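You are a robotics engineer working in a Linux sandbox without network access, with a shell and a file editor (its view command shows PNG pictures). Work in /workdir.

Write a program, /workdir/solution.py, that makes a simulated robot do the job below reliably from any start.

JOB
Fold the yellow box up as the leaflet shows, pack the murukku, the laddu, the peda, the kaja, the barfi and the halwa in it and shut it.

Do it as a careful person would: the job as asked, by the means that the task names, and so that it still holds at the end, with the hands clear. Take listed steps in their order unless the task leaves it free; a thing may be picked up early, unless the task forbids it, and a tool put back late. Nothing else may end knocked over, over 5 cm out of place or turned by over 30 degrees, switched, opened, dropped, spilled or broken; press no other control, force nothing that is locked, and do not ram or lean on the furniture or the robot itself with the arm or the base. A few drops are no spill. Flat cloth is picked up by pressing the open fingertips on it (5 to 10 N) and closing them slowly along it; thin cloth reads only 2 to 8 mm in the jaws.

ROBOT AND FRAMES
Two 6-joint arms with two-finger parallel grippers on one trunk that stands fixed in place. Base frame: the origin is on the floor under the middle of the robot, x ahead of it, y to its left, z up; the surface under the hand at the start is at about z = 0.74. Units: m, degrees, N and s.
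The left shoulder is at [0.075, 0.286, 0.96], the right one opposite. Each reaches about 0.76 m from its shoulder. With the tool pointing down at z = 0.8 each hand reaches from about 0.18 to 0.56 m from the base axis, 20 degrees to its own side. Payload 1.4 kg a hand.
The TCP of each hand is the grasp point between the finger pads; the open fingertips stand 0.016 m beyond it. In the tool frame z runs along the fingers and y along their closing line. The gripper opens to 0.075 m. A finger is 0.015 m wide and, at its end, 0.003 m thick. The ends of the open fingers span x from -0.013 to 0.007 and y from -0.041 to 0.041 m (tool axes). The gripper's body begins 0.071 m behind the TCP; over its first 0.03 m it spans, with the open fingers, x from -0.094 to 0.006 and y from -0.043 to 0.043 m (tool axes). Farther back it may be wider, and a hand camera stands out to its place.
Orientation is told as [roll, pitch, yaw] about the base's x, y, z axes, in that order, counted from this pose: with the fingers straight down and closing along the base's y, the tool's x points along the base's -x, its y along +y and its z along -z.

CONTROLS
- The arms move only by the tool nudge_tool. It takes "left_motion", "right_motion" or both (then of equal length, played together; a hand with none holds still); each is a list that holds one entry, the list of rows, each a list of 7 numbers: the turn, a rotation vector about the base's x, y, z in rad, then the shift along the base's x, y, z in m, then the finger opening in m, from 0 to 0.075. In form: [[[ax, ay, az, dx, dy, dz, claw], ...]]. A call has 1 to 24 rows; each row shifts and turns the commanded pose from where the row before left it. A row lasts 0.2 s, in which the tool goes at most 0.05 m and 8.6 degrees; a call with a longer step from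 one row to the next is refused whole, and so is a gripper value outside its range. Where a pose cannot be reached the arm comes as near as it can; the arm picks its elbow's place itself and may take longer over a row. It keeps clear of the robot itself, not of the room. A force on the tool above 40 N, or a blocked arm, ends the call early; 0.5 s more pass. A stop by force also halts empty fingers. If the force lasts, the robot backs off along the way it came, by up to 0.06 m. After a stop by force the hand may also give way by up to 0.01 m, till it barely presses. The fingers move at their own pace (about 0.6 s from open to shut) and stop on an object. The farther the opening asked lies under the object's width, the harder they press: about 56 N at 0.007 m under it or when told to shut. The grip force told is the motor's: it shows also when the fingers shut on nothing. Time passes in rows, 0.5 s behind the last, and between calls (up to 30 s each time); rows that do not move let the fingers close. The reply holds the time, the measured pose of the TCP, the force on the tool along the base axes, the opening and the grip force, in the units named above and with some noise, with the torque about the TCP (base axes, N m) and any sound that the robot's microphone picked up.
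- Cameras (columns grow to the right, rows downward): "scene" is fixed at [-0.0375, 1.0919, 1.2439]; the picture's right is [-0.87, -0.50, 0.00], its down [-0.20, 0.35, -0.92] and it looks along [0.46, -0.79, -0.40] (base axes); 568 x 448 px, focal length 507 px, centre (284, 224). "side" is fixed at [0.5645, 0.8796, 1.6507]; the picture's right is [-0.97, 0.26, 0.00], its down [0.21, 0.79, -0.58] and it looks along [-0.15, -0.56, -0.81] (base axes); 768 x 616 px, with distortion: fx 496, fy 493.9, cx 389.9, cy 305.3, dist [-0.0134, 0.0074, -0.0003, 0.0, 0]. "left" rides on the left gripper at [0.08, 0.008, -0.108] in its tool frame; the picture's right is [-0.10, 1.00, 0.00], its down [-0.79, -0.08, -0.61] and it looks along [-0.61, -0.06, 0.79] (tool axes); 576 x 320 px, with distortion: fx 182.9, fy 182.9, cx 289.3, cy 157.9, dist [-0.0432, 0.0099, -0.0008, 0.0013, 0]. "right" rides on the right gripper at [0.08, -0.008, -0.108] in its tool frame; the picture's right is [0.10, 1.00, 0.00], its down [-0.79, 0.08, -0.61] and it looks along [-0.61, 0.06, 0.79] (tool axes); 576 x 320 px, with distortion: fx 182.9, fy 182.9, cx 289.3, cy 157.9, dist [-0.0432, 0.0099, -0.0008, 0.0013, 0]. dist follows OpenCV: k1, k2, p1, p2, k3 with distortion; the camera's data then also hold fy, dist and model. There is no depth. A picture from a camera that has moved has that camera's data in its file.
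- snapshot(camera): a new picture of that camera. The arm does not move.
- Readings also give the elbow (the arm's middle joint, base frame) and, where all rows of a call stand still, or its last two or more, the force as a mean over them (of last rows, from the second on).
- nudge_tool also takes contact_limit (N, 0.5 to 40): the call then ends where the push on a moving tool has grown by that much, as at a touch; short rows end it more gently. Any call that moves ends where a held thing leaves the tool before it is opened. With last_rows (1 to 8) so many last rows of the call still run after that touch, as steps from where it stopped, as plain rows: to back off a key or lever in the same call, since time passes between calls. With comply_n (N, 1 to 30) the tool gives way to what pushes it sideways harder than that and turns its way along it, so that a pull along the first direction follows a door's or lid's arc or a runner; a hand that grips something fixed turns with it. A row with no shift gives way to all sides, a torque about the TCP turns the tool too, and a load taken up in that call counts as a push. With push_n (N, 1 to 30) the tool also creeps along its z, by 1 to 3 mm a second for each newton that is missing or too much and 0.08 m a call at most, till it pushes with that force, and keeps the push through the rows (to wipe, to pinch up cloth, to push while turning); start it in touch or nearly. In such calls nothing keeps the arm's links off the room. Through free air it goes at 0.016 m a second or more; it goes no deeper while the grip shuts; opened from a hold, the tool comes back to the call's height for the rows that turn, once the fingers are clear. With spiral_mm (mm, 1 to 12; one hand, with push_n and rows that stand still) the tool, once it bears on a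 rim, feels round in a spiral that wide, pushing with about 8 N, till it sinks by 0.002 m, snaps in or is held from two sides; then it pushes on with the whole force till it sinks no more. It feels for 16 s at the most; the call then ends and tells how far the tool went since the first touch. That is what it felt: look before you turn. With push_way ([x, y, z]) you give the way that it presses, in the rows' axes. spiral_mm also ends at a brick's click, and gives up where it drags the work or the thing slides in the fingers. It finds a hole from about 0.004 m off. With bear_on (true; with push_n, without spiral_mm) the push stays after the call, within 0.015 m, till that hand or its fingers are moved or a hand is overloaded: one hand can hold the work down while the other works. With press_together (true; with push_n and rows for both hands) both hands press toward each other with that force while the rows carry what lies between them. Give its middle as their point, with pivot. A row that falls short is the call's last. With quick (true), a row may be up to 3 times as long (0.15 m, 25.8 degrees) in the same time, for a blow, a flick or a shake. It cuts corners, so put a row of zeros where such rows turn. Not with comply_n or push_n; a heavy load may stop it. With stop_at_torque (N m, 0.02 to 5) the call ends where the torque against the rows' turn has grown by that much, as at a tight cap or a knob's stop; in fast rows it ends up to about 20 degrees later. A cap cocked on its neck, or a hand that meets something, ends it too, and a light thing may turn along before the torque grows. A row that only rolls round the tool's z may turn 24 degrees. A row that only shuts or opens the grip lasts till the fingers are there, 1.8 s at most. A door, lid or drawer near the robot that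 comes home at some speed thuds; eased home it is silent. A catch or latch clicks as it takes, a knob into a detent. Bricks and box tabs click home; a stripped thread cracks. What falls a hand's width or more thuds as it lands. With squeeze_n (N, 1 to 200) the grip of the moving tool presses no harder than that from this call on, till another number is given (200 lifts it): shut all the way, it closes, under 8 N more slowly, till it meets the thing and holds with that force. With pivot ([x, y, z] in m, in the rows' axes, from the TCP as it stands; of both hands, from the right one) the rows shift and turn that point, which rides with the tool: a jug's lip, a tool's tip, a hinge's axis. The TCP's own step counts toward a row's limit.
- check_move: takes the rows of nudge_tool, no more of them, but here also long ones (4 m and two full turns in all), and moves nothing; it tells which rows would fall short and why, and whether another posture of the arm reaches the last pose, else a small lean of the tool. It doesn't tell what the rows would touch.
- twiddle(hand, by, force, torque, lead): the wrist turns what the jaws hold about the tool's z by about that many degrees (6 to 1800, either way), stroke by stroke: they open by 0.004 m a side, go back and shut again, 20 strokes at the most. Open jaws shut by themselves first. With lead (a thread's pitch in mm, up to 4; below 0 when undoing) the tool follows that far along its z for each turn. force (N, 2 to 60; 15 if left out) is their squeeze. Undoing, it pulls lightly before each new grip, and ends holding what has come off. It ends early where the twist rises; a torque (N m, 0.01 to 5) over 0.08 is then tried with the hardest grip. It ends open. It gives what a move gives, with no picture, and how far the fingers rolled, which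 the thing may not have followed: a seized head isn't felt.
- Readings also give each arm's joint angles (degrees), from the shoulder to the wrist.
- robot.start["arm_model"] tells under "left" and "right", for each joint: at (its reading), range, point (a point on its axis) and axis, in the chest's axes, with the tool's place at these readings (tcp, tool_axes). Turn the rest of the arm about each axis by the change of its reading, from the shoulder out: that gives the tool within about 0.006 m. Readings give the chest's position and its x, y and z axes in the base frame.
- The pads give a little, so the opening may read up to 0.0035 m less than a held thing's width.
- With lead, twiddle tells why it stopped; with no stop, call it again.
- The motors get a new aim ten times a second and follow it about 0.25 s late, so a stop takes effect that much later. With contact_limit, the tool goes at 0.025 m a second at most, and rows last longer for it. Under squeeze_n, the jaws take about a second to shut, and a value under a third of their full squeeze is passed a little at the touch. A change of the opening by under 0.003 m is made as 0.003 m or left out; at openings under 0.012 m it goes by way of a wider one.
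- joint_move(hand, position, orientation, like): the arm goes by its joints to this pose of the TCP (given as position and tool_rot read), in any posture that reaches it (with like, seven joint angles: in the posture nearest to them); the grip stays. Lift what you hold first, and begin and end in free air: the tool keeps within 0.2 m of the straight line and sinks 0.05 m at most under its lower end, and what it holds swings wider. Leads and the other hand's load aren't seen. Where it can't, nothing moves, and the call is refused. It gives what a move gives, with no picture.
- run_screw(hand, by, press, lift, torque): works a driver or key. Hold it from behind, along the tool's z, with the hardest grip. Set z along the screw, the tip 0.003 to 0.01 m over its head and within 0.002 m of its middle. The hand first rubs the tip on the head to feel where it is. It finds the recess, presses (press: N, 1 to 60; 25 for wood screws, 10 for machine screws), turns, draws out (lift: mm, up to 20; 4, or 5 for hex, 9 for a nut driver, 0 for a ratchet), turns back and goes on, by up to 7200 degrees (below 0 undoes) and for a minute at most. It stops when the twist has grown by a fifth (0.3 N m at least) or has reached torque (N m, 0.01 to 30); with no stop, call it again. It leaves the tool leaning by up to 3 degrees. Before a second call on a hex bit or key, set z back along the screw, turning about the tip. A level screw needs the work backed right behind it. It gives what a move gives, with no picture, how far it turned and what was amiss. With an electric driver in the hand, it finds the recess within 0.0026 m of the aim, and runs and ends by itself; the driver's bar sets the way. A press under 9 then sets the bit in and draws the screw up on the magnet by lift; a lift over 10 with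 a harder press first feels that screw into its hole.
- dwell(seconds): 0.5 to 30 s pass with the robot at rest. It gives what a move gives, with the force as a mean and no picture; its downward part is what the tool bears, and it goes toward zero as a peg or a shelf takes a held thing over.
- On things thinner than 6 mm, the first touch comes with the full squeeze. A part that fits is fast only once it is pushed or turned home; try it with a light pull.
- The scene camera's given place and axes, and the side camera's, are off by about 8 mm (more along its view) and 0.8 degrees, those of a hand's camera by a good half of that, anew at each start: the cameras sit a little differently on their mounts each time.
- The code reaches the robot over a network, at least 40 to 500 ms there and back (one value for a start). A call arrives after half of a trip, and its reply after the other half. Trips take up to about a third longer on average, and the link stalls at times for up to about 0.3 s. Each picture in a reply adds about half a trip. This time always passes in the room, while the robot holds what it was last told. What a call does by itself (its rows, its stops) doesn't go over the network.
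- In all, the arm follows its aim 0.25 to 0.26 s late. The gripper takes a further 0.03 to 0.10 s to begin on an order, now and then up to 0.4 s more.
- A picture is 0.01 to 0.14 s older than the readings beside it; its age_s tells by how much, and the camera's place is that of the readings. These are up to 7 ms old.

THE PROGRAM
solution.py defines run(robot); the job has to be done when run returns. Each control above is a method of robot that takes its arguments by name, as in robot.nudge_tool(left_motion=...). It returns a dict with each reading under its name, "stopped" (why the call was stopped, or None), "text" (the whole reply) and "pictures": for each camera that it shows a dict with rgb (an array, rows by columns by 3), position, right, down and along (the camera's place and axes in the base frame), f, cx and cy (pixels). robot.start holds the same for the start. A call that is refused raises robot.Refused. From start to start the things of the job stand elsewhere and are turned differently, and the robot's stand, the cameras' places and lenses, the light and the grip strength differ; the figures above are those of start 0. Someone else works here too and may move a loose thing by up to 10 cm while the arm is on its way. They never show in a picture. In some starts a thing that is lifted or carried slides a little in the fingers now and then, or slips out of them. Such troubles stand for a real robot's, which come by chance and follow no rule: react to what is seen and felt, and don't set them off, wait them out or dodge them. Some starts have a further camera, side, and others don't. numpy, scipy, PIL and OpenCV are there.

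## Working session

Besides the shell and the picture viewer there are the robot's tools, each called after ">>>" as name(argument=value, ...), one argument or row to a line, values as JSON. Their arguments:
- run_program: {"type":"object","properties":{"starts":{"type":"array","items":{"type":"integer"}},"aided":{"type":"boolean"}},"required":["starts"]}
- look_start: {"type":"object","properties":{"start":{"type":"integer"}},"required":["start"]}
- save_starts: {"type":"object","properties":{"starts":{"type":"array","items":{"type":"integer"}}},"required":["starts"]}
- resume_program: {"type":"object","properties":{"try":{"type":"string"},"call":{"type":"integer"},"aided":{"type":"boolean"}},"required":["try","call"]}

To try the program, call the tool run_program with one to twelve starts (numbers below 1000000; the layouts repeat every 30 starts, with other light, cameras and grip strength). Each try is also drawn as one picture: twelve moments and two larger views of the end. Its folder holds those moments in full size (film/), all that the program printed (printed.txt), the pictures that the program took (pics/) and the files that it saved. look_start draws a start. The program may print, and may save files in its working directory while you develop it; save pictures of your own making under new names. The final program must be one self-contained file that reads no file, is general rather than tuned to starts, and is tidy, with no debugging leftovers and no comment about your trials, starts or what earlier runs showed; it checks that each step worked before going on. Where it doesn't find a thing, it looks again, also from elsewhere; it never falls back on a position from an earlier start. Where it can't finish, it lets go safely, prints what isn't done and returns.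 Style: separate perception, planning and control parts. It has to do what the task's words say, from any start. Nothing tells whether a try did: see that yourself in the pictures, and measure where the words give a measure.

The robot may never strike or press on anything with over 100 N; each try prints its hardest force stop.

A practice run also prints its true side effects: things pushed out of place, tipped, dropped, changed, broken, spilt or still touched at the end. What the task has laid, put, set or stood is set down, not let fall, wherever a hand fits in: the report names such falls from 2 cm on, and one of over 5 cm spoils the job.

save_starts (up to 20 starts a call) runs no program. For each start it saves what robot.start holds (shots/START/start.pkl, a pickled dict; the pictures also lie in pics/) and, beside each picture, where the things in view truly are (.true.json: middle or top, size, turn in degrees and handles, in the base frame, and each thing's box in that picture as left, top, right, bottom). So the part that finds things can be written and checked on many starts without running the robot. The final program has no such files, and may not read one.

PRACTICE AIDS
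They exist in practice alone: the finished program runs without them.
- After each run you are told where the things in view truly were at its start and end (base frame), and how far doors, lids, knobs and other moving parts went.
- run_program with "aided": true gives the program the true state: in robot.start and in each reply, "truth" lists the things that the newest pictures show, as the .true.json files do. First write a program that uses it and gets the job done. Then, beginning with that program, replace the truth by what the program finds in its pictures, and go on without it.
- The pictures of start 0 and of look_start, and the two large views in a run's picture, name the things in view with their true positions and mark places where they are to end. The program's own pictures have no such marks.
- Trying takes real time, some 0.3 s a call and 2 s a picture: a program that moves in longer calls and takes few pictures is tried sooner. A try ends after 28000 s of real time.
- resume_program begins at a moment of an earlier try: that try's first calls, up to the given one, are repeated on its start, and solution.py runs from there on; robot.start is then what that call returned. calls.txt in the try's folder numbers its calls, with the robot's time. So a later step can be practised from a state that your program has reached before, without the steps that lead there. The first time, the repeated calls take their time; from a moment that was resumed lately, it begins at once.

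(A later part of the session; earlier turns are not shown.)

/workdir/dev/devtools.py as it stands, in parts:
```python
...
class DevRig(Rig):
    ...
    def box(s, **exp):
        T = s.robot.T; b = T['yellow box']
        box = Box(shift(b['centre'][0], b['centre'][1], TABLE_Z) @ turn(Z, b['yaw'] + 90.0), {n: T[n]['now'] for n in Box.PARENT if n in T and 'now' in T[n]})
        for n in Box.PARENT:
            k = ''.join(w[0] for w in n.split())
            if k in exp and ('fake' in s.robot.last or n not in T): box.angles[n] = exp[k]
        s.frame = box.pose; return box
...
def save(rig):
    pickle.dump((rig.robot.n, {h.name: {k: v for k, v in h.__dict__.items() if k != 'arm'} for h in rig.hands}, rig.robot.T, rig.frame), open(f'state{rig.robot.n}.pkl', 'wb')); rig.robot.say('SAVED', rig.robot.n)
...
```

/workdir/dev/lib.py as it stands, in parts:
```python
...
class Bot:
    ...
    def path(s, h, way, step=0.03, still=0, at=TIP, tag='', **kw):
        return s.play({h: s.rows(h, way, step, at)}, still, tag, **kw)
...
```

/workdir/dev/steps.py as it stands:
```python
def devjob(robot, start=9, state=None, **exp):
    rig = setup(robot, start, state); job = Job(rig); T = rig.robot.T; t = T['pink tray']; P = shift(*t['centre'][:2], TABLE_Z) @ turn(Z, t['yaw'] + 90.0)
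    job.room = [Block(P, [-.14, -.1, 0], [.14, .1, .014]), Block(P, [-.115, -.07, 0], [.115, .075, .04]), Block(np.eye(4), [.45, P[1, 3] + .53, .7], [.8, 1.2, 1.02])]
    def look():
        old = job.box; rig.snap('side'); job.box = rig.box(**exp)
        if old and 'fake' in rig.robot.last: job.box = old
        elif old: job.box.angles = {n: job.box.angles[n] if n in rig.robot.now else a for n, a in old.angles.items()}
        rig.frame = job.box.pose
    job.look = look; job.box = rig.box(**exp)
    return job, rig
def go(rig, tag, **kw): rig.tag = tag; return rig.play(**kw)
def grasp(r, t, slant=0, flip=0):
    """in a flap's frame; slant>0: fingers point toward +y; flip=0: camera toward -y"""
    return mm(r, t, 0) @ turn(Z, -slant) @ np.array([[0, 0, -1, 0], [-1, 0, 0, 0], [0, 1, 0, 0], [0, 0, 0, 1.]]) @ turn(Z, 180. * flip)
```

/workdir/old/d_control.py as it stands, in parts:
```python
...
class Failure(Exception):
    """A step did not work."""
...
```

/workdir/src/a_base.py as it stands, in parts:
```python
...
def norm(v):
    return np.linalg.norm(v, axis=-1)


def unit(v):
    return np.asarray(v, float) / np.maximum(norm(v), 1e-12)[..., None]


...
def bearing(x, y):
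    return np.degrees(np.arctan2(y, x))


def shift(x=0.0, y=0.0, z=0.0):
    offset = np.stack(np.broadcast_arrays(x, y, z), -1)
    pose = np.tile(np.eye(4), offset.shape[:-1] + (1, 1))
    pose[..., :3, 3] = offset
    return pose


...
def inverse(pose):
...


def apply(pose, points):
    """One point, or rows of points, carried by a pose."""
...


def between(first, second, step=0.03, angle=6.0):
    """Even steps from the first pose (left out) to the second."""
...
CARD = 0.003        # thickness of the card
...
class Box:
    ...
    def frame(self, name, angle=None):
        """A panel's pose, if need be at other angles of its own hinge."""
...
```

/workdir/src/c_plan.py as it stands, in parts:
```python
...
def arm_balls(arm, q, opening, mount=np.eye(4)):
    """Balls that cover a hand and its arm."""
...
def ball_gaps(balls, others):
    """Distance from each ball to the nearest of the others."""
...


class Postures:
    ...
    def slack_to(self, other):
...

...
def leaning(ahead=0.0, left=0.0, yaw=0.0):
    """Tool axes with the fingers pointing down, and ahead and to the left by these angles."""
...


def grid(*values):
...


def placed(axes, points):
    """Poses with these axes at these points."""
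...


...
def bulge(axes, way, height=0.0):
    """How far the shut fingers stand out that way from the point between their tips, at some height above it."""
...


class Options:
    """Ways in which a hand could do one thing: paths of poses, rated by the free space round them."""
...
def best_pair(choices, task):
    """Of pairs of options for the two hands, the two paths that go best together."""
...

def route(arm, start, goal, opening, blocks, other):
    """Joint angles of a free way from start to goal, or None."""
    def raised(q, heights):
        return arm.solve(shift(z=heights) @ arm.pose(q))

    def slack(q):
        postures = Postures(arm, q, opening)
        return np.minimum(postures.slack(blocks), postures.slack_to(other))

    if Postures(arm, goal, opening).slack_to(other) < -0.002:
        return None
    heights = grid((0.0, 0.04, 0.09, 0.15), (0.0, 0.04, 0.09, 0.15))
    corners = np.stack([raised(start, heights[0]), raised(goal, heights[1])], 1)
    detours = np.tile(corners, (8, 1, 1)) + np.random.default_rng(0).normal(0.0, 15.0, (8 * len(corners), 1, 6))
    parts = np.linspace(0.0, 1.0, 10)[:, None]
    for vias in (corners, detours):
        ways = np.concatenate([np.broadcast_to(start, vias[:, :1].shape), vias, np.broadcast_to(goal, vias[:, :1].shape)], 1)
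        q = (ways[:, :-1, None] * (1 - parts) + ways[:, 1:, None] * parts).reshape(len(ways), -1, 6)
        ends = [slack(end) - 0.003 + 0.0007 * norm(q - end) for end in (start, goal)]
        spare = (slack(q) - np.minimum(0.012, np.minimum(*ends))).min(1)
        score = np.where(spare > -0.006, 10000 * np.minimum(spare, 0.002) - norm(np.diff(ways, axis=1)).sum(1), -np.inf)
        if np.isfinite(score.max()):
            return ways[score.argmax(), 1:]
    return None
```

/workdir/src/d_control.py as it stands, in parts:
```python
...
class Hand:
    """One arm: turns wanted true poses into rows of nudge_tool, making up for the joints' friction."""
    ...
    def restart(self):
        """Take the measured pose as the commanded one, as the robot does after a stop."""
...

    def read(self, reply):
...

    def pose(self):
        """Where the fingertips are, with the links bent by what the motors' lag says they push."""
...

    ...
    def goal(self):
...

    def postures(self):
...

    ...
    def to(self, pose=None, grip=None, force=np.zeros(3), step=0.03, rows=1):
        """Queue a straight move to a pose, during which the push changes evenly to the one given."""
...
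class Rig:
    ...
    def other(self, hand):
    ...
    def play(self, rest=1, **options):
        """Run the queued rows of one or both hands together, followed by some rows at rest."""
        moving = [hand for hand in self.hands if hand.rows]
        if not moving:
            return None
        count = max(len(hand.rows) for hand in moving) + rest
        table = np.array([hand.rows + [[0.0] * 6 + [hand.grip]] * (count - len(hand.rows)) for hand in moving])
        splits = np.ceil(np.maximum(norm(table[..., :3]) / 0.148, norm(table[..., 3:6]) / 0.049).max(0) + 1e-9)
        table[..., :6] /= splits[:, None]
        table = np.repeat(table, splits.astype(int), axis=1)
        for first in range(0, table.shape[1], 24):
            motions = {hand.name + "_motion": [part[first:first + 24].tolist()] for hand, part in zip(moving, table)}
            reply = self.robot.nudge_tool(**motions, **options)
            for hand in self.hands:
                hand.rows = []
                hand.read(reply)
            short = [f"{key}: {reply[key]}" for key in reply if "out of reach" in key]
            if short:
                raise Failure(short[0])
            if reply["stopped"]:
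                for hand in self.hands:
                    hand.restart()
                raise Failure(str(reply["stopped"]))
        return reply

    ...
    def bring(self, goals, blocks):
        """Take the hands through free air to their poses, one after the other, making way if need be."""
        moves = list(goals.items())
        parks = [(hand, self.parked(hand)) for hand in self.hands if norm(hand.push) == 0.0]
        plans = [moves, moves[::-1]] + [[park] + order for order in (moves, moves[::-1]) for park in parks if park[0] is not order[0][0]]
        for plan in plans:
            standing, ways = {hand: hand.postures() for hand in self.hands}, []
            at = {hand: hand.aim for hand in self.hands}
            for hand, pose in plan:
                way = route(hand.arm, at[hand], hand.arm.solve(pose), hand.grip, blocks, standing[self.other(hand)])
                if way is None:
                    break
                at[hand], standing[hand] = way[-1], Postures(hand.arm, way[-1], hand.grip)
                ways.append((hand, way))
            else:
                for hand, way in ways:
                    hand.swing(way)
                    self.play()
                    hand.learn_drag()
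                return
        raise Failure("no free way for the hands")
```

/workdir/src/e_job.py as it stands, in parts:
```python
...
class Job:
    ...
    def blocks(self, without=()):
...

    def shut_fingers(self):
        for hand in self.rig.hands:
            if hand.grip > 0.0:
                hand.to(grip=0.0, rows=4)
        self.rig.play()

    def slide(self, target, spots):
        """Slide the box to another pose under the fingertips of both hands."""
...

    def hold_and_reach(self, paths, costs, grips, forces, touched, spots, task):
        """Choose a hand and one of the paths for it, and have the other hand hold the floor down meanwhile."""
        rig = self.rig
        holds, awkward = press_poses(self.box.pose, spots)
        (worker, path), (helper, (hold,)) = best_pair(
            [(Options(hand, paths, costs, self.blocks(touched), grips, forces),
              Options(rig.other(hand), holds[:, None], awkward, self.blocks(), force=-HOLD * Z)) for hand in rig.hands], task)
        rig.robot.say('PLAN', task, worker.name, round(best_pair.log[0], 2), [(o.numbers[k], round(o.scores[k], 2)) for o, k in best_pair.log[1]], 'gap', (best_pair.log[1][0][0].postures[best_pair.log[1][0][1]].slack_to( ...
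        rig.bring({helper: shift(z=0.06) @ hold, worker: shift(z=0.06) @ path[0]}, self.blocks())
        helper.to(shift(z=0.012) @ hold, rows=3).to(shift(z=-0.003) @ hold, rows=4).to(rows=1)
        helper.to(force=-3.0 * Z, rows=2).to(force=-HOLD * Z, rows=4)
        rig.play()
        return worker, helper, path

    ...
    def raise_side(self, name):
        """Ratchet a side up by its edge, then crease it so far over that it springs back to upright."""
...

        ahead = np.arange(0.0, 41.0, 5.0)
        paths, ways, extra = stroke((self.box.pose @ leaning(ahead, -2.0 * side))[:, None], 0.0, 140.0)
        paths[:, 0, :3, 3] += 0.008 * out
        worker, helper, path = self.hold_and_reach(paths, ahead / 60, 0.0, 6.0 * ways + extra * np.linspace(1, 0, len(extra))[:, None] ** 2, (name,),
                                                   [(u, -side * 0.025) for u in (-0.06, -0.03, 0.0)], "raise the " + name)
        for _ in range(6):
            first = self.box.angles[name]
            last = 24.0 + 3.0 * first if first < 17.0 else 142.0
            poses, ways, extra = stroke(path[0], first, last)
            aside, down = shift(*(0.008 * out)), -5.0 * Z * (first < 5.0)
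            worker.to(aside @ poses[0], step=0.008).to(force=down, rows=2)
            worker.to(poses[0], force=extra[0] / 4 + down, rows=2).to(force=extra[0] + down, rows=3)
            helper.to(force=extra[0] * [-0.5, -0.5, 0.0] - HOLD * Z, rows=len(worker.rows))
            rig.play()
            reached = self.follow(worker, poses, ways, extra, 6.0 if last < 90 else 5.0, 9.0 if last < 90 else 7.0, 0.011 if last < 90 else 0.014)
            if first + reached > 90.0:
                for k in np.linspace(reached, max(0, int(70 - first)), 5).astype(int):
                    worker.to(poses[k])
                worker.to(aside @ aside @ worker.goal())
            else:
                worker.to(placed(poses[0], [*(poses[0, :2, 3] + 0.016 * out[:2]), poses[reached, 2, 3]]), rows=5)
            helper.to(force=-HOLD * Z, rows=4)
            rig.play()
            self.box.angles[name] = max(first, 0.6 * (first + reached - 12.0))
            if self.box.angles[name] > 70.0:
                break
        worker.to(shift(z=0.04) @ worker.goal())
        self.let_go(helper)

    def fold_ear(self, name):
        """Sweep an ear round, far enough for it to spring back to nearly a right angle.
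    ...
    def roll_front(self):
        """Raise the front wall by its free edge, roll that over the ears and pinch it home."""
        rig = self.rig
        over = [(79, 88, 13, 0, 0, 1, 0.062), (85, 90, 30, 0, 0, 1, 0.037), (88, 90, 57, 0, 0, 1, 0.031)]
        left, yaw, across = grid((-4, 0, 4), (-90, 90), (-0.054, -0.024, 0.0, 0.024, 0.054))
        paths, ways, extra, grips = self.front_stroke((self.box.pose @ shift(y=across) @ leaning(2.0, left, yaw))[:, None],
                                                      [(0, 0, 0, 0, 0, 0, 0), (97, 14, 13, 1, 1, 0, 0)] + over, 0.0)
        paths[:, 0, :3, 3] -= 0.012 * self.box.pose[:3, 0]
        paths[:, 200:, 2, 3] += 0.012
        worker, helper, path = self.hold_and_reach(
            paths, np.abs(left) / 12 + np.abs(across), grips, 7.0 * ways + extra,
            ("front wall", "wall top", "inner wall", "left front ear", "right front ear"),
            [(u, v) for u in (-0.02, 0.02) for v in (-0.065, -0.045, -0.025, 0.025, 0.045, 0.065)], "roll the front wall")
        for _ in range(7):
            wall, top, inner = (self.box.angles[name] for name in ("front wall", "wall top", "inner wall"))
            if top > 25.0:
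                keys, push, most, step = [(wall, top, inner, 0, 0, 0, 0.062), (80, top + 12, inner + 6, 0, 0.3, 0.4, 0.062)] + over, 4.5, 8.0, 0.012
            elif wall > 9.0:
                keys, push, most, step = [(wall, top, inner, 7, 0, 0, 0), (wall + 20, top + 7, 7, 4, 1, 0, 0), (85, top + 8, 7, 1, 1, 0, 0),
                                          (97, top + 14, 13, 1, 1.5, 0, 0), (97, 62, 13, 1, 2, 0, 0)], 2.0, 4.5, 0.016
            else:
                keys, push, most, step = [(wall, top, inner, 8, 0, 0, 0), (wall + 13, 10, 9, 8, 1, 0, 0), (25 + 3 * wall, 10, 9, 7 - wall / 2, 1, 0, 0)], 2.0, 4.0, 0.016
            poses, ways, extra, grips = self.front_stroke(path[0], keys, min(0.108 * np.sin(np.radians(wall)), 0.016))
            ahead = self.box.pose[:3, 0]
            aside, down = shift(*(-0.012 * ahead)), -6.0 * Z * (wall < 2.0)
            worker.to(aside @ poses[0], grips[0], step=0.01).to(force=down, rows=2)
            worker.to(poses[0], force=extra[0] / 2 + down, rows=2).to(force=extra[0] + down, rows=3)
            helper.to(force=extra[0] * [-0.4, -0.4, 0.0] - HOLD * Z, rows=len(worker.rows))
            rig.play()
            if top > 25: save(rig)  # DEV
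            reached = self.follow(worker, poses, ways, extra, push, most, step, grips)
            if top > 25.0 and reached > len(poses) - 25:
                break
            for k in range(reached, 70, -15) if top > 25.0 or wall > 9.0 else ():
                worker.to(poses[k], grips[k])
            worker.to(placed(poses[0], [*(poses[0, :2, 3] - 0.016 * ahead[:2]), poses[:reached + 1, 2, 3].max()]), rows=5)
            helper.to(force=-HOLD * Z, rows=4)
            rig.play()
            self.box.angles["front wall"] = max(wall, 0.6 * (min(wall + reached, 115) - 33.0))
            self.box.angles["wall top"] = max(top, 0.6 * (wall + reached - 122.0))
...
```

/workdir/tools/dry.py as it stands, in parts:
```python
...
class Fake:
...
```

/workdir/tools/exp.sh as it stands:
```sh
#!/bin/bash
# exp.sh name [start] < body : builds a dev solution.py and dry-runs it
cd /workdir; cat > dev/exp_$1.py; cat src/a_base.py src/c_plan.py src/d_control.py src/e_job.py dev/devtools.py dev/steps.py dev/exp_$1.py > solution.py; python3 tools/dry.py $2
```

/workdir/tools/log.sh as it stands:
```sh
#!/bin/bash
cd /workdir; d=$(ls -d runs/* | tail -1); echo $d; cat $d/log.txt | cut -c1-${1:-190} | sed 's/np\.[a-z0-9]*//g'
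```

```bash
cd /workdir && for r in 019 021; do grep -E "ls=|rs=" runs/${r}_start9/log.txt | sed -E 's/^(#[0-9]+ [^ ]+).*\|/\1 |/' | cut -c1-70 | tr '\n' ';' | cut -c1-3300; echo; done
```

```text
#11 13/24 | rs=10.6 ;#12 23/24 | rs=15.2 ;#13 24/24 | rs=19.5 ;#14 24/24 | rs=22.7 ;#15 24/24 | rs=35 ;#16 raise_side | 362,135,0 y3 t0 rs=11.5 ;#18 13/38 | rs=26 ;#19 24/38 | rs=34 ;#20 31/38 | rs=49 ;#21 38/38 | rs=59 ;#22 raise_side | rs=28 ;#23 raise_side | rs=29 ;#24 16/122 | rs=45 ;#25 31/122 | rs=64 ;#26 51/122 | rs=85 ;#27 74/122 | rs=97 ;#28 92/122 | rs=100 ;#29 95/122 | rs=109 ;#30 103/122 | rs=116 ;#31 110/122 | rs=127 ;#32 122/122 | rbe=-1.2 rfe=-1.2 rs=135 ;#33 122/122 | rbe=-2.2 rfe=-2.2 rs=136 ;#37 raise_side | rbe=-1.1 rfe=-1.1 rs=80 ;#44 13/24 | ls=13.3 ;#45 24/24 | ls=22.5 ;#46 24/24 | ls=25 ;#47 raise_side | 362,135,0 y2 t0 ls=7.4 ;#48 raise_side | ls=7.3 ;#49 13/36 | ls=20.9 ;#50 24/36 | ls=32 ;#51 35/36 | ls=44 ;#52 raise_side | ls=18.6 ;#53 raise_side | ls=18.3 ;#54 16/125 | ls=35 ;#55 31/125 | ls=51 ;#56 46/125 | ls=67 ;#57 62/125 | ls=84 ;#58 83/125 | ls=102 ;#59 108/125 | ls=124 ;#60 125/125 | lbe=-1.3 lfe=-1.3 ls=135 ;#61 125/125 | lbe=-2.7 lfe=-2.7 ls=136 ;#62 raise_side | lbe=-1.1 lfe=-1.1 ls=75 ;#69 7/40 | rfe=8.7 rs=89 ;#70 14/40 | rfe=14.1 rs=97 ;#71 20/40 | 362,135,1 y2 t0 fw=-1.9 rfe=13.9 rs=104 wt=1.0 ;#72 21/40 | 362,135,2 y2 t1 bw=0.8 fw=-3.5 iw=1.2 rfe=13.2 rs=110 wt=1;#73 24/40 | bw=1.0 fw=-4.3 iw=1.5 rfe=11.2 rs=116 wt=1.7 ;#74 34/40 | 362,135,0 y2 t0 bw=0 fw=0 iw=1.4 rfe=1.5 rs=117 wt=0.9 ;#75 39/40 | 365,133,0 y4 t0 iw=1.3 rfe=1.4 rs=108 ;#76 fold_ear | rfe=-1.4 rs=74 wt=0 ;#83 7/40 | lfe=8.3 ls=85 ;#84 14/40 | lfe=19.3 ls=95 ;#86 23/40 | lfe=62 ls=91 ;#87 31/40 | lfe=102 ls=90 ;#88 40/40 | lfe=135 ls=72 ;#90 let_go | 365,133,1 y4 t0 ls=70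 ;#96 9/40 | rbe=7.2 rs=82 ;#97 18/40 | rbe=29 rs=87 ;#98 24/40 | rbe=63 rs=90 ;#99 31/40 | rbe=112 rs=92 ;#100 39/40 | rbe=146 rs=85 ;#101 fold_ear | rbe=76 rs=79 ;#109 15/40 | lbe=14.5 ls=88 ;#110 22/40 | lbe=50 ls=91 ;#111 28/40 | lbe=102 ls=84 ;#112 38/40 | lbe=136 ls=73 ;#113 fold_ear | lbe=70 ls=69 ;

#135 snap | 420,129,1 y2 t0 iw=1.2 lbe=70 lfe=70 ls=69 rfe=7.4 rs=80;#149 35/38 | rfe=139 rs=85 ;#150 38/38 | rfe=154 rs=86 ;#151 fold_ear | rfe=81 rs=80 ;
```

```bash
cd /workdir
python3 - <<'E'
import re
p='src/e_job.py'; s=open(p).read()
s=s.replace("last = 24.0 + 3.0 * first if first < 17.0 else 142.0","last = 24.0 + 3.0 * first if first < 17.0 else 152.0")
s=s.replace("""            if first + reached > 90.0:
                for k in np.linspace(reached, max(0, int(70 - first)), 5).astype(int):""","""            if first + reached > 90.0:
                for push in np.arange(7.0, 17.0, 1.3):
                    if self.bent_to(worker, name) > 150.0:
                        break
                    worker.to(poses[-1], force=push * ways[-1], rows=2)
                    rig.tag = f'{self.bent_to(worker, name):.0f} crease {push:.1f}'  # DEV
                    rig.play()
                for k in np.linspace(reached, max(0, int(70 - first)), 5).astype(int):""")
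s=s.replace("""    def shut_fingers(self):""","""    def bent_to(self, hand, name):
        \"\"\"The angle of a flap on whose outer face the shut fingers press.\"\"\"
        corners = apply(inverse(self.box.frame(name, 0.0)) @ hand.pose(), [(x, y, 0.0) for x in (-0.006, 0.006) for y in (-0.004, 0.004)])
        return (bearing(corners[:, 0], corners[:, 2]) + np.degrees(CARD / 2 / norm(corners[:, ::2]))).max()

    def shut_fingers(self):""")
s=s.replace("over = [(79, 88, 13, 0, 0, 1, 0.062), (85, 90, 30, 0, 0, 1, 0.037), (88, 90, 57, 0, 0, 1, 0.031)]","over = [(90, 78, 13, 0, 0, 2, 0.06), (90, 90, 30, 0, 0, 2, 0.046), (90, 90, 57, 0, 0, 2, 0.033)]")
s=s.replace("[(0, 0, 0, 0, 0, 0, 0), (97, 14, 13, 1, 1, 0, 0)] + over, 0.0)","[(0, 0, 0, 0, 0, 0, 0), (91, 14, 13, 1, 2, 0, 0)] + over, 0.0)")
s=s.replace("grips, 7.0 * ways + extra,","grips, 3.5 * ways + extra,")
s=s.replace("(80, top + 12, inner + 6, 0, 0.3, 0.4, 0.062)] + over, 4.5, 8.0, 0.012","(88, top + 12, inner + 6, 0, 1.5, 0, 0.06)] + over, 2.0, 4.5, 0.014")
s=s.replace("(97, top + 14, 13, 1, 1.5, 0, 0), (97, 62, 13, 1, 2, 0, 0)], 2.0, 4.5, 0.016","(91, top + 14, 13, 1, 1.5, 0, 0), (91, 50, 13, 1, 2, 0, 0.04)] + over, 2.0, 4.5, 0.015")
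s=s.replace("if top > 25: save(rig)  # DEV","if wall > 9: save(rig)  # DEV")
s=s.replace("if top > 25.0 and reached > len(poses) - 25:","if wall > 9.0 and reached > len(poses) - 25:")
s=s.replace("for _ in range(7):\n            wall, top","for _ in range(4):\n            wall, top")
open(p,'w').write(s)
E
tools/exp.sh 15 <<'E'
@guarded
def run(robot):
    job, rig = devjob(robot, state='019_start9/state64.pkl'); L, R = rig.hands; job.look()
    for n in ('right side', 'left side'): job.raise_side(n); job.look()
    save(rig)
    for n in ('right back ear', 'left back ear', 'right front ear', 'left front ear'):
        if n == 'right front ear': job.slide(shift(0.46, 0.13, 0.74), [(u, 0.05) for u in (-0.06, -0.02, 0.02, 0.06)]); job.look(); save(rig)
        job.fold_ear(n); job.look()
    save(rig)
    job.roll_front(); job.look(); save(rig)
E
```

```text
calls 128
```

>>> resume_program(
  try="019_start9",
  call=64,
  aided=true,
)

```text
start 9: the program ran to its end; ended at 282 s after 82 calls; force stops 0; side effects: none; picture: runs/030_start9/film.png
truly, at the start (base frame, m): yellow box middle [0.363, 0.128, 0.741], turned -82.0 degrees; murukku middle [0.351, -0.092, 0.753], turned -106.0 degrees; yellow box inside top [0.364, 0.128, 0.743], turned -82.0 degrees; laddu middle [0.349, -0.181, 0.761], turned -99.0 degrees; peda middle [0.437, -0.093, 0.753], turned -92.0 degrees; kaja middle [0.435, -0.183, 0.753], turned -85.0 degrees; barfi middle [0.523, -0.095, 0.753], turned -78.0 degrees; halwa middle [0.521, -0.185, 0.754], turned -71.0 degrees; yellow box right front ear middle [0.267, -0.008, 0.741], turned to -0.0 degrees (shut 90.0, open 0.0); yellow box front wall middle [0.251, 0.113, 0.741], turned to -0.0 degrees (shut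 90.0, open 0.0); yellow box wall top middle [0.223, 0.109, 0.741], turned to -0.0 degrees (shut 90.0, open 0.0); yellow box inner wall middle [0.195, 0.105, 0.741], turned to -0.0 degrees (shut 90.0, open 0.0); yellow box right side middle [0.379, 0.006, 0.741], turned to 0.0 degrees (shut 90.0, open 0.0); pink tray middle [0.436, -0.138, 0.747], turned -91.0 degrees; dishcloth middle [0.356, -0.447, 0.759], its own corners [[0.314, -0.424, 0.741], [0.311, -0.503, 0.747], [0.453, -0.494, 0.742], [0.5, -0.372, 0.741]], 27% lying open; yellow box left front ear middle [0.235, 0.234, 0.741], turned to -0.0 degrees (shut 90.0, open 0.0)
truly, at the end (base frame, m): yellow box middle [0.441, 0.133, 0.742], turned -90.0 degrees; murukku middle [0.351, -0.092, 0.753], turned -106.0 degrees; yellow box inside top [0.442, 0.133, 0.743], turned -90.0 degrees; laddu middle [0.349, -0.181, 0.761], turned -99.0 degrees; peda middle [0.437, -0.093, 0.753], turned -92.0 degrees; kaja middle [0.435, -0.183, 0.753], turned -85.0 degrees; barfi middle [0.523, -0.095, 0.753], turned -78.0 degrees; halwa middle [0.521, -0.185, 0.754], turned -71.0 degrees; yellow box right side middle [0.441, 0.032, 0.767], turned to 80.6 degrees (shut 90.0, open 0.0); yellow box left side middle [0.44, 0.235, 0.767], turned to 77.8 degrees (shut 90.0, open 0.0); yellow box left back ear middle [0.533, 0.209, 0.772], turned to 70.0 degrees (shut 90.0, open 0.0); yellow box right front ear middle [0.33, 0.026, 0.766], turned to -11.1 degrees (shut 90.0, open 0.0); yellow box front wall middle [0.328, 0.132, 0.742], turned to 0.0 degrees (shut 90.0, open 0.0); yellow box back wall middle [0.553, 0.134, 0.742], turned to 0.0 degrees (shut 90.0, open 0.0); yellow box right back ear middle [0.527, 0.061,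 0.771], turned to 85.2 degrees (shut 90.0, open 0.0); yellow box wall top middle [0.3, 0.132, 0.742], turned to -0.0 degrees (shut 90.0, open 0.0)
truly, parts that move: yellow box right front ear turns from 90 (shut) to 0 (open) degrees: -0 at the start, -28.5 to -0 on the way, -11.1 at the end; yellow box front wall turns from 90 (shut) to 0 (open) degrees: -0 at the start, -0 to -0 on the way, 0 at the end; yellow box wall top turns from 90 (shut) to 0 (open) degrees: -0 at the start, -0 to -0 on the way, -0 at the end; yellow box inner wall turns from 90 (shut) to 0 (open) degrees: -0 at the start, -0 to -0 on the way, 0 at the end; yellow box right side turns from 90 (shut) to 0 (open) degrees: 0 at the start, 0 to 147.2 on the way, 80.6 at the end; yellow box left front ear turns from 90 (shut) to 0 (open) degrees: -0 at the start, -29.4 to -0 on the way, -12 at the end; yellow box left side turns from 90 (shut) to 0 (open) degrees: 0 at the start, 0 to 147.4 on the way, 77.8 at the end; yellow box left back ear turns from 90 (shut) to 0 (open) degrees: 0 at the start, -29.4 to 136.1 on the way, 70 at the end
FAIL left hand out of reach, approached as far as the arm can: row 3 (row 3: the arm would meet the other arm; short by 0.005 m and 2.0 degrees)
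```

```bash
cd /workdir && tools/log.sh 150 | grep -v -E "^#[0-9]+ (bring|[0-9]+/[0-9]+ t[0-9])" 
```

```text
runs/030_start9
#65 snap side | 362,135,1 y2 t0 lbe=-1.1 lfe=-1.1 ls=75 rfe=-1.1 rs=80
PLAN raise the right side right 2.39 [((0), (0.44)), ((56), (0.96))] gap [80. 80. 84. 83. 77. 64. 49. 34. 24.] hol
#68 hold_and_reach l -0,25,2 e 0,-0,2 0d F -2,0,15 g0 | 362,135,0 y2 t0 
#69 raise_side l -0,25,2 e 0,0,2 0d F -1,1,17 g0 r -30,-111,37 e 3,-2,-6 0d F -1,-2,-0 g0 |  
#77 142 crease 7.0 r -30,-69,20 e -0,-6,3 1d F -1,-7,6 g0 | rfe=-9.9 
#78 141 crease 8.3 r -30,-69,20 e -0,-6,4 1d F -0,-6,9 g0 | rfe=-10.2 rs=140 
#79 141 crease 9.6 r -30,-69,20 e -1,-6,3 1d F -0,-6,9 g0 | rfe=-12.1 
#80 141 crease 10.9 r -30,-69,20 e -1,-5,3 1d F 0,-5,9 g0 | rfe=-14.2 rs=142 
#81 142 crease 12.2 r -30,-69,20 e -1,-5,3 1d F 0,-7,11 g0 | rfe=-16.8 
#82 143 crease 13.5 r -30,-69,20 e -1,-4,2 1d F -0,-6,12 g0 | rfe=-20.9 rs=144 
#83 145 crease 14.8 r -30,-69,20 e -2,-4,1 1d F 1,-7,13 g0 | rfe=-26 rs=146 
#84 147 crease 16.1 r -30,-69,20 e -2,-4,0 1d F 0,-8,14 g0 | rfe=-28 rs=147 
#85 raise_side l -0,25,2 e 0,0,2 0d F -1,1,18 g0 r -30,-127,37 e -4,-4,-5 1d F 2,1,-1 g0 | rfe=-11.2 rs=87 
#86 let_go l -0,25,62 e 1,-1,1 0d F -0,1,-2 g0 r -30,-127,77 e 2,2,4 1d F -0,-0,-2 g0 | 362,135,1 y2 t0 rbe=-11.1 
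PLAN raise the left side left 2.96 [((0), (1.0)), ((90), (0.96))] gap [96. 90. 89. 85. 75. 62. 48. 35. 26.] hold [
#90 hold_and_reach r -60,-25,2 e 1,-2,2 0d F 1,0,17 g0 | 362,135,0 y2 t0 
#91 raise_side l -30,115,36 e 2,-0,0 1d F -2,2,2 g0 r -60,-25,2 e 1,-2,2 1d F -0,-2,17 g0 | ls=76 
#100 143 crease 7.0 l -30,69,20 e 0,3,5 1d F -1,5,9 g0 | lbe=-13.3 lfe=-13.4 
#101 143 crease 8.3 l -30,69,20 e -0,2,4 1d F -1,7,11 g0 | lbe=-15.9 lfe=-15.9 ls=142 
#102 144 crease 9.6 l -30,69,20 e -0,2,4 1d F -1,5,10 g0 | lbe=-17.0 lfe=-17.0 rfe=-11.1 
#103 144 crease 10.9 l -30,69,20 e -0,2,4 1d F -1,6,10 g0 | lbe=-18.6 lfe=-18.6 ls=143 
#104 145 crease 12.2 l -30,69,20 e -1,2,3 1d F -0,6,11 g0 | lbe=-22.1 lfe=-22.1 ls=144 
#105 146 crease 13.5 l -30,69,20 e -1,1,3 1d F -1,6,12 g0 | lbe=-25 lfe=-25 ls=146 
#106 146 crease 14.8 l -30,69,20 e -1,1,2 1d F -0,7,12 g0 | lbe=-28 lfe=-28 ls=147 
#107 148 crease 16.1 l -30,69,20 e -1,1,2 1d F 0,7,13 g0 | lbe=-29 lfe=-29 
#108 raise_side l -30,131,36 e 0,2,1 1d F 2,-1,-1 g0 r -60,-25,2 e 1,-2,2 0d F 1,-1,18 g0 | lbe=-12.0 lfe=-12.0 ls=87 
#109 let_go l -30,131,76 e 2,2,1 1d F -0,0,-1 g0 r -60,-25,62 e 2,1,1 1d F 0,-0,-1 g0 | 362,135,1 y2 t0 
SAVED 110
PLAN fold the right back ear right 2.87 [((82), (0.87)), ((199), (1.0))] gap [83. 68. 50. 41. 43. 39. 34. 28. 29.]
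#113 hold_and_reach l 60,50,0 e -1,1,3 1d F 0,-0,16 g0 | 362,135,0 y2 t0 
#114 fold_ear r 127,-128,9 e -4,-5,-8 1d F -1,1,1 g0 |  
#125 fold_ear r 122,-64,86 e 0,3,2 1d F -1,0,-1 g0 | rbe=85 rs=81 
#126 let_go l 60,50,60 e 3,-2,0 0d F -1,-1,-1 g0 | 362,135,1 y2 t0 
PLAN fold the left back ear left 2.92 [((20), (0.93)), ((189), (0.98))] gap [98. 80. 62. 52. 36. 30. 30. 34. 32.] 
#130 hold_and_reach r 20,-50,0 e -3,-2,3 1d F -1,-2,17 g0 | 362,135,0 y2 t0 
#131 fold_ear l 126,129,9 e -0,-0,1 0d F 0,-0,1 g0 |  
#138 fold_ear l 111,57,88 e 0,-3,1 1d F -0,0,-2 g0 | lbe=70 ls=78 
#139 let_go r 20,-50,60 e 0,2,0 1d F -0,-1,-2 g0 | 362,135,1 y2 t0 
#143 slide l 79,42,4 e 0,2,-2 1d F -5,0,5 g0 r 36,-56,4 e -7,-2,-2 2d F -5,-3,7 g0 | 441,133,0 y0 t0 
#144 slide l 79,42,74 e 1,-1,2 1d F -0,0,-1 g0 r 36,-56,74 e -2,4,1 1d F 0,0,-2 g0 | 441,133,1 y0 t0 
SAVED 145
PLAN fold the right front ear right 2.79 [((82), (0.79)), ((196), (1.0))] gap [129. 115.  94.  75.  62.  57.  51. 
```

```bash
cd /workdir && python3 - <<'E'
p='src/e_job.py'; s=open(p).read()
s=s.replace("""    def hold_and_reach(self""","""    def carry(self, target):
        \"\"\"Squeeze the sides upright between both hands and move the box along the table.\"\"\"
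        rig, options = self.rig, []
        moves = between(self.box.pose, target, 0.012, 3.0) @ inverse(self.box.pose)
        ahead, left, yaw = grid((0, 12, 24, 34), (8, 16, 24), (-60, -30, 0, 30, 60))
        for hand in rig.hands:
            inward = -hand.side * self.box.pose[:3, 1]
            axes = self.box.pose @ leaning(ahead, -hand.side * left, yaw)
            touch = placed(axes, apply(self.box.pose, [0.0, hand.side * 0.098, 0.036]) - bulge(axes, inward) * inward)
            paths = np.stack([shift(*(-0.03 * inward)) @ touch, touch, moves[-1] @ touch], 1)
            options.append(Options(hand, paths, 1.0 + axes[:, 2, 2], self.room))
        chosen = best_pair([options], "move the box")
        rig.bring({hand: shift(z=0.04) @ path[0] for hand, path in chosen}, self.blocks())
        for hand, (aside, touch, _) in chosen:
            squeeze = 3.5 * unit((touch - aside)[:3, 3])
            hand.to(aside, step=0.015).to(touch, rows=4).to(force=squeeze, rows=3)
            for move in moves:
                hand.to(move @ touch, force=squeeze)
        rig.play()
        for hand, (aside, _, end) in chosen:
            hand.to(end, rows=3).to(moves[-1] @ aside, rows=3).to(shift(z=0.05) @ moves[-1] @ aside)
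        rig.play()
        self.box.pose = target

    def hold_and_reach(self""")
s=s.replace("for push in np.arange(7.0, 17.0, 1.3):\n                    if self.bent_to(worker, name) > 150.0:","for push in np.arange(9.0, 20.0, 2.0):\n                    if self.bent_to(worker, name) > 147.5:")
open(p,'w').write(s)
p='src/d_control.py'; s=open(p).read()
s=s.replace("""            short = [f"{key}: {reply[key]}" for key in reply if "out of reach" in key]
            if short:
                raise Failure(short[0])
            if reply["stopped"]:
                for hand in self.hands:
                    hand.restart()
                raise Failure(str(reply["stopped"]))""","""            trouble = reply["stopped"] or [f"{key}: {reply[key]}" for key in reply if "out of reach" in key]
            if trouble:
                for hand in self.hands:
                    hand.restart()
                raise Failure(str(trouble))""")
open(p,'w').write(s)
E
cat > /tmp/t.py <<'E'
import sys; sys.argv=['x','9']
exec(open('/workdir/tools/dry.py').read().split("os.makedirs")[0])
os.chdir('/tmp/dry'); F=Fake(); globals().update(S)
job,rig=devjob(F,state='030_start9/state145.pkl'); L,R=rig.hands
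print('now', L.postures().slack_to(R.postures()))
orig=Hand.swing
def sw(h,way):
    a=h.aim; o=rig.other(h).postures(); out=[]
    ar=Hand.add_row
    def add(hh,q,p): ar(hh,q,p); out.append(ball_gaps(arm_balls(hh.arm,hh.command,0.),arm_balls(rig.other(h).arm,rig.other(h).command,0.)).min())
    Hand.add_row=add; orig(h,way); Hand.add_row=ar; builtins.print(h.name,(np.array(out)*1000).round())
Hand.swing=sw
job.fold_ear('right front ear')
E
tools/exp.sh 16 <<'E'
@guarded
def run(robot):
    job, rig = devjob(robot, state='030_start9/state145.pkl'); L, R = rig.hands
    R.to(shift(y=-0.06, z=0.03) @ R.goal()); rig.play()
    for n in ('right front ear', 'left front ear'):
        job.fold_ear(n); job.look()
    save(rig)
    job.carry(shift(0.45, 0.13, 0.74)); job.look(); save(rig)
    job.roll_front(); job.look(); save(rig)
E
python3 /tmp/t.py
```

```text
calls 68
0 now 0.05974515268850444
left [49. 26.  4.]
right [ 14.  23.  33.  45.  57.  70.  81.  93. 107. 123. 139.]
```

```bash
cd /workdir && python3 - <<'E'
p='src/c_plan.py'; s=open(p).read()
s=s.replace("def route(arm, start, goal, opening, blocks, other):","def route(arm, start, goal, opening, blocks, other, margin):")
s=s.replace("slack_to(other) < -0.002:","slack_to(other) < margin:")
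s=s.replace("np.where(spare > -0.006,","np.where(spare > margin / 3 - 0.006,")
open(p,'w').write(s)
p='src/d_control.py'; s=open(p).read()
s=s.replace("for plan in plans:","for margin, plan in itertools.product((0.015, 0.0), plans):")
s=s.replace("standing[self.other(hand)])","standing[self.other(hand)], margin)")
open(p,'w').write(s)
E
tools/exp.sh 16 <<'E'
@guarded
def run(robot):
    job, rig = devjob(robot, state='030_start9/state145.pkl'); L, R = rig.hands
    for n in ('right front ear', 'left front ear'):
        job.fold_ear(n); job.look()
    save(rig)
    job.carry(shift(0.45, 0.13, 0.74)); job.look(); save(rig)
    job.roll_front(); job.look(); save(rig)
E
```

```text
calls 67
```

>>> resume_program(
  try="030_start9",
  call=145,
  aided=true,
)

```text
start 9: the program ran to its end; ended at 406 s after 61 calls; force stops 0; side effects: none; picture: runs/031_start9/film.png
truly, at the start (base frame, m): yellow box middle [0.363, 0.128, 0.741], turned -82.0 degrees; murukku middle [0.351, -0.092, 0.753], turned -106.0 degrees; yellow box inside top [0.364, 0.128, 0.743], turned -82.0 degrees; laddu middle [0.349, -0.181, 0.761], turned -99.0 degrees; peda middle [0.437, -0.093, 0.753], turned -92.0 degrees; kaja middle [0.435, -0.183, 0.753], turned -85.0 degrees; barfi middle [0.523, -0.095, 0.753], turned -78.0 degrees; halwa middle [0.521, -0.185, 0.754], turned -71.0 degrees; yellow box right front ear middle [0.267, -0.008, 0.741], turned to -0.0 degrees (shut 90.0, open 0.0); yellow box front wall middle [0.251, 0.113, 0.741], turned to -0.0 degrees (shut 90.0, open 0.0); yellow box wall top middle [0.223, 0.109, 0.741], turned to -0.0 degrees (shut 90.0, open 0.0); yellow box inner wall middle [0.195, 0.105, 0.741], turned to -0.0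 degrees (shut 90.0, open 0.0); yellow box right side middle [0.379, 0.006, 0.741], turned to 0.0 degrees (shut 90.0, open 0.0); pink tray middle [0.436, -0.138, 0.747], turned -91.0 degrees; dishcloth middle [0.356, -0.447, 0.759], its own corners [[0.314, -0.424, 0.741], [0.311, -0.503, 0.747], [0.453, -0.494, 0.742], [0.5, -0.372, 0.741]], 27% lying open; yellow box left front ear middle [0.235, 0.234, 0.741], turned to -0.0 degrees (shut 90.0, open 0.0)
truly, at the end (base frame, m): yellow box middle [0.454, 0.127, 0.742], turned -94.0 degrees; murukku middle [0.351, -0.092, 0.753], turned -106.0 degrees; yellow box inside top [0.455, 0.127, 0.743], turned -94.0 degrees; laddu middle [0.349, -0.181, 0.761], turned -99.0 degrees; peda middle [0.437, -0.093, 0.753], turned -92.0 degrees; kaja middle [0.435, -0.183, 0.753], turned -85.0 degrees; barfi middle [0.523, -0.095, 0.753], turned -78.0 degrees; halwa middle [0.521, -0.185, 0.754], turned -71.0 degrees; yellow box right side middle [0.446, 0.029, 0.767], turned to 87.2 degrees (shut 90.0, open 0.0); yellow box right front ear middle [0.363, 0.065, 0.768], turned to 85.4 degrees (shut 90.0, open 0.0); yellow box left front ear middle [0.375, 0.203, 0.77], turned to 88.7 degrees (shut 90.0, open 0.0); yellow box front wall middle [0.342, 0.135, 0.742], turned to 0.0 degrees (shut 90.0, open 0.0); yellow box right back ear middle [0.533, 0.051, 0.768], turned to 85.1 degrees (shut 90.0, open 0.0); yellow box wall top middle [0.313, 0.138, 0.742], turned to 0.4 degrees (shut 90.0, open 0.0); yellow box left side middle [0.461, 0.226, 0.767], turned to 83.0 degrees (shut 90.0, open 0.0); yellow box inner wall middle [0.284, 0.14, 0.742], turned to 0.5 degrees (shut 90.0, open 0.0)
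truly, parts that move: yellow box right front ear turns from 90 (shut) to 0 (open) degrees: -0 at the start, -28.5 to 160 on the way, 85.4 at the end; yellow box front wall turns from 90 (shut) to 0 (open) degrees: -0 at the start, -0 to 6.7 on the way, 0 at the end; yellow box wall top turns from 90 (shut) to 0 (open) degrees: -0 at the start, -0.2 to 5.1 on the way, 0.4 at the end; yellow box inner wall turns from 90 (shut) to 0 (open) degrees: -0 at the start, -0.2 to 4.5 on the way, 0.5 at the end; yellow box right side turns from 90 (shut) to 0 (open) degrees: 0 at the start, 0 to 147.2 on the way, 87.2 at the end; yellow box left front ear turns from 90 (shut) to 0 (open) degrees: -0 at the start, -29.4 to 159.6 on the way, 88.7 at the end; yellow box left side turns from 90 (shut) to 0 (open) degrees: 74.8 at the start, 74.8 to 147.4 on the way, 83 at the end; yellow box left back ear turns from 90 (shut) to 0 (open) degrees: -1.1 at the start, -29.4 to 136.1 on the way, 70 at the end
```

```bash
cd /workdir && tools/log.sh 170 | sed -n '/^SAVED/,$p' | grep -v -E "^#[0-9]+ (bring)" | head -32
```

```text
SAVED 174
#177 carry l 9,102,36 e 2,2,2 1d F -2,5,2 g0 r 9,-108,36 e -4,2,1 1d F -3,-4,0 g0 | 447,129,1 y-1 t0 ls=92 rs=92 
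#178 carry l 9,132,86 e 3,-1,4 1d F 0,-0,-1 g0 r 9,-138,86 e 3,4,6 1d F -1,0,-2 g0 | ls=88 rs=87 
SAVED 179
PLAN roll the front wall left 2.54 [((14), (0.95)), ((469), (0.89))] gap [97. 77. 69. 48. 35. 22. 18. 13. 15.] hold [[0.0, 0.45, -0.89
#182 hold_and_reach r -20,-45,3 e -0,-1,2 0d F -0,-1,15 g0 | 447,129,0 y-1 t0 
#183 roll_front l -201,54,0 e 4,-3,-1 1d F -6,1,0 g0 r -20,-45,3 e 1,-2,1 0d F 4,-1,16 g0 | 449,128,0 y-3 t0 
#184 12/44 t2.0 l -200,54,17 e 48,-13,13 10d F 0,-1,-2 g0 |  
#185 roll_front l -217,54,0 e 6,-1,-0 1d F 1,1,0 g0 r -20,-45,3 e -2,-1,1 1d F -3,-1,12 g0 |  
#187 roll_front l -201,47,0 e 2,-2,-1 1d F -7,2,-0 g0 r -21,-45,3 e 2,-2,2 1d F 5,-2,15 g0 | 450,127,0 y-3 t0 
#188 12/44 t2.0 l -200,47,17 e 6,-2,3 2d F -6,0,-1 g0 | 451,127,0 y-3 t0 fw=6.0 iw=4.2 wt=4.7 
#189 27/44 t1.5 l -195,47,36 e 43,-15,10 9d F -1,0,-2 g0 | fw=0 iw=0.6 wt=0 
#190 roll_front l -217,47,21 e 5,-1,-1 1d F 1,0,2 g0 r -21,-45,3 e -1,-0,1 0d F -2,-1,12 g0 |  
#192 roll_front l -201,48,1 e 2,-2,-1 1d F -8,1,-1 g0 r -23,-44,3 e 3,-2,2 1d F 5,-1,16 g0 | 452,127,0 y-4 t0 lfe=88 rfe=85 
#193 12/43 t2.0 l -200,48,18 e 5,-3,3 2d F -6,-1,-1 g0 | fw=6.7 iw=4.5 wt=5.1 
#194 27/43 t1.5 l -194,48,38 e 39,-17,10 8d F 0,-1,-1 g0 | fw=0 iw=0 wt=0 
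#195 roll_front l -217,48,22 e 9,-4,2 2d F 1,1,1 g0 r -23,-44,3 e 0,-0,1 0d F -3,-1,13 g0 |  
#197 roll_front l -201,44,-0 e 2,-2,-1 1d F -6,1,-0 g0 r -23,-44,3 e 4,-2,2 1d F 6,-2,17 g0 | 453,126,0 y-4 t0 
#198 12/45 t2.0 l -200,44,16 e 5,-3,4 2d F -6,-0,-1 g0 | fw=6.1 iw=4.3 wt=4.8 
#199 27/45 t1.5 l -195,44,36 e 44,-16,10 9d F -0,-1,-2 g0 | fw=0 iw=0 wt=0 
#200 roll_front l -217,44,20 e 4,-3,-0 1d F 0,1,1 g0 r -23,-44,3 e 1,-1,1 1d F -4,-2,12 g0 |  
SAVED 202
#203 pinch_home l -83,45,20 e -4,-1,-3 1d F -3,1,1 g0 | lfe=94 
#204 pinch_home l -83,45,90 e 1,-2,0 1d F -0,-0,-1 g40 | lfe=89 ls=83 
#205 let_go r -24,-43,63 e 1,1,1 0d F 1,0,-0 g0 | 454,127,1 y-4 t0 
SAVED 206
```

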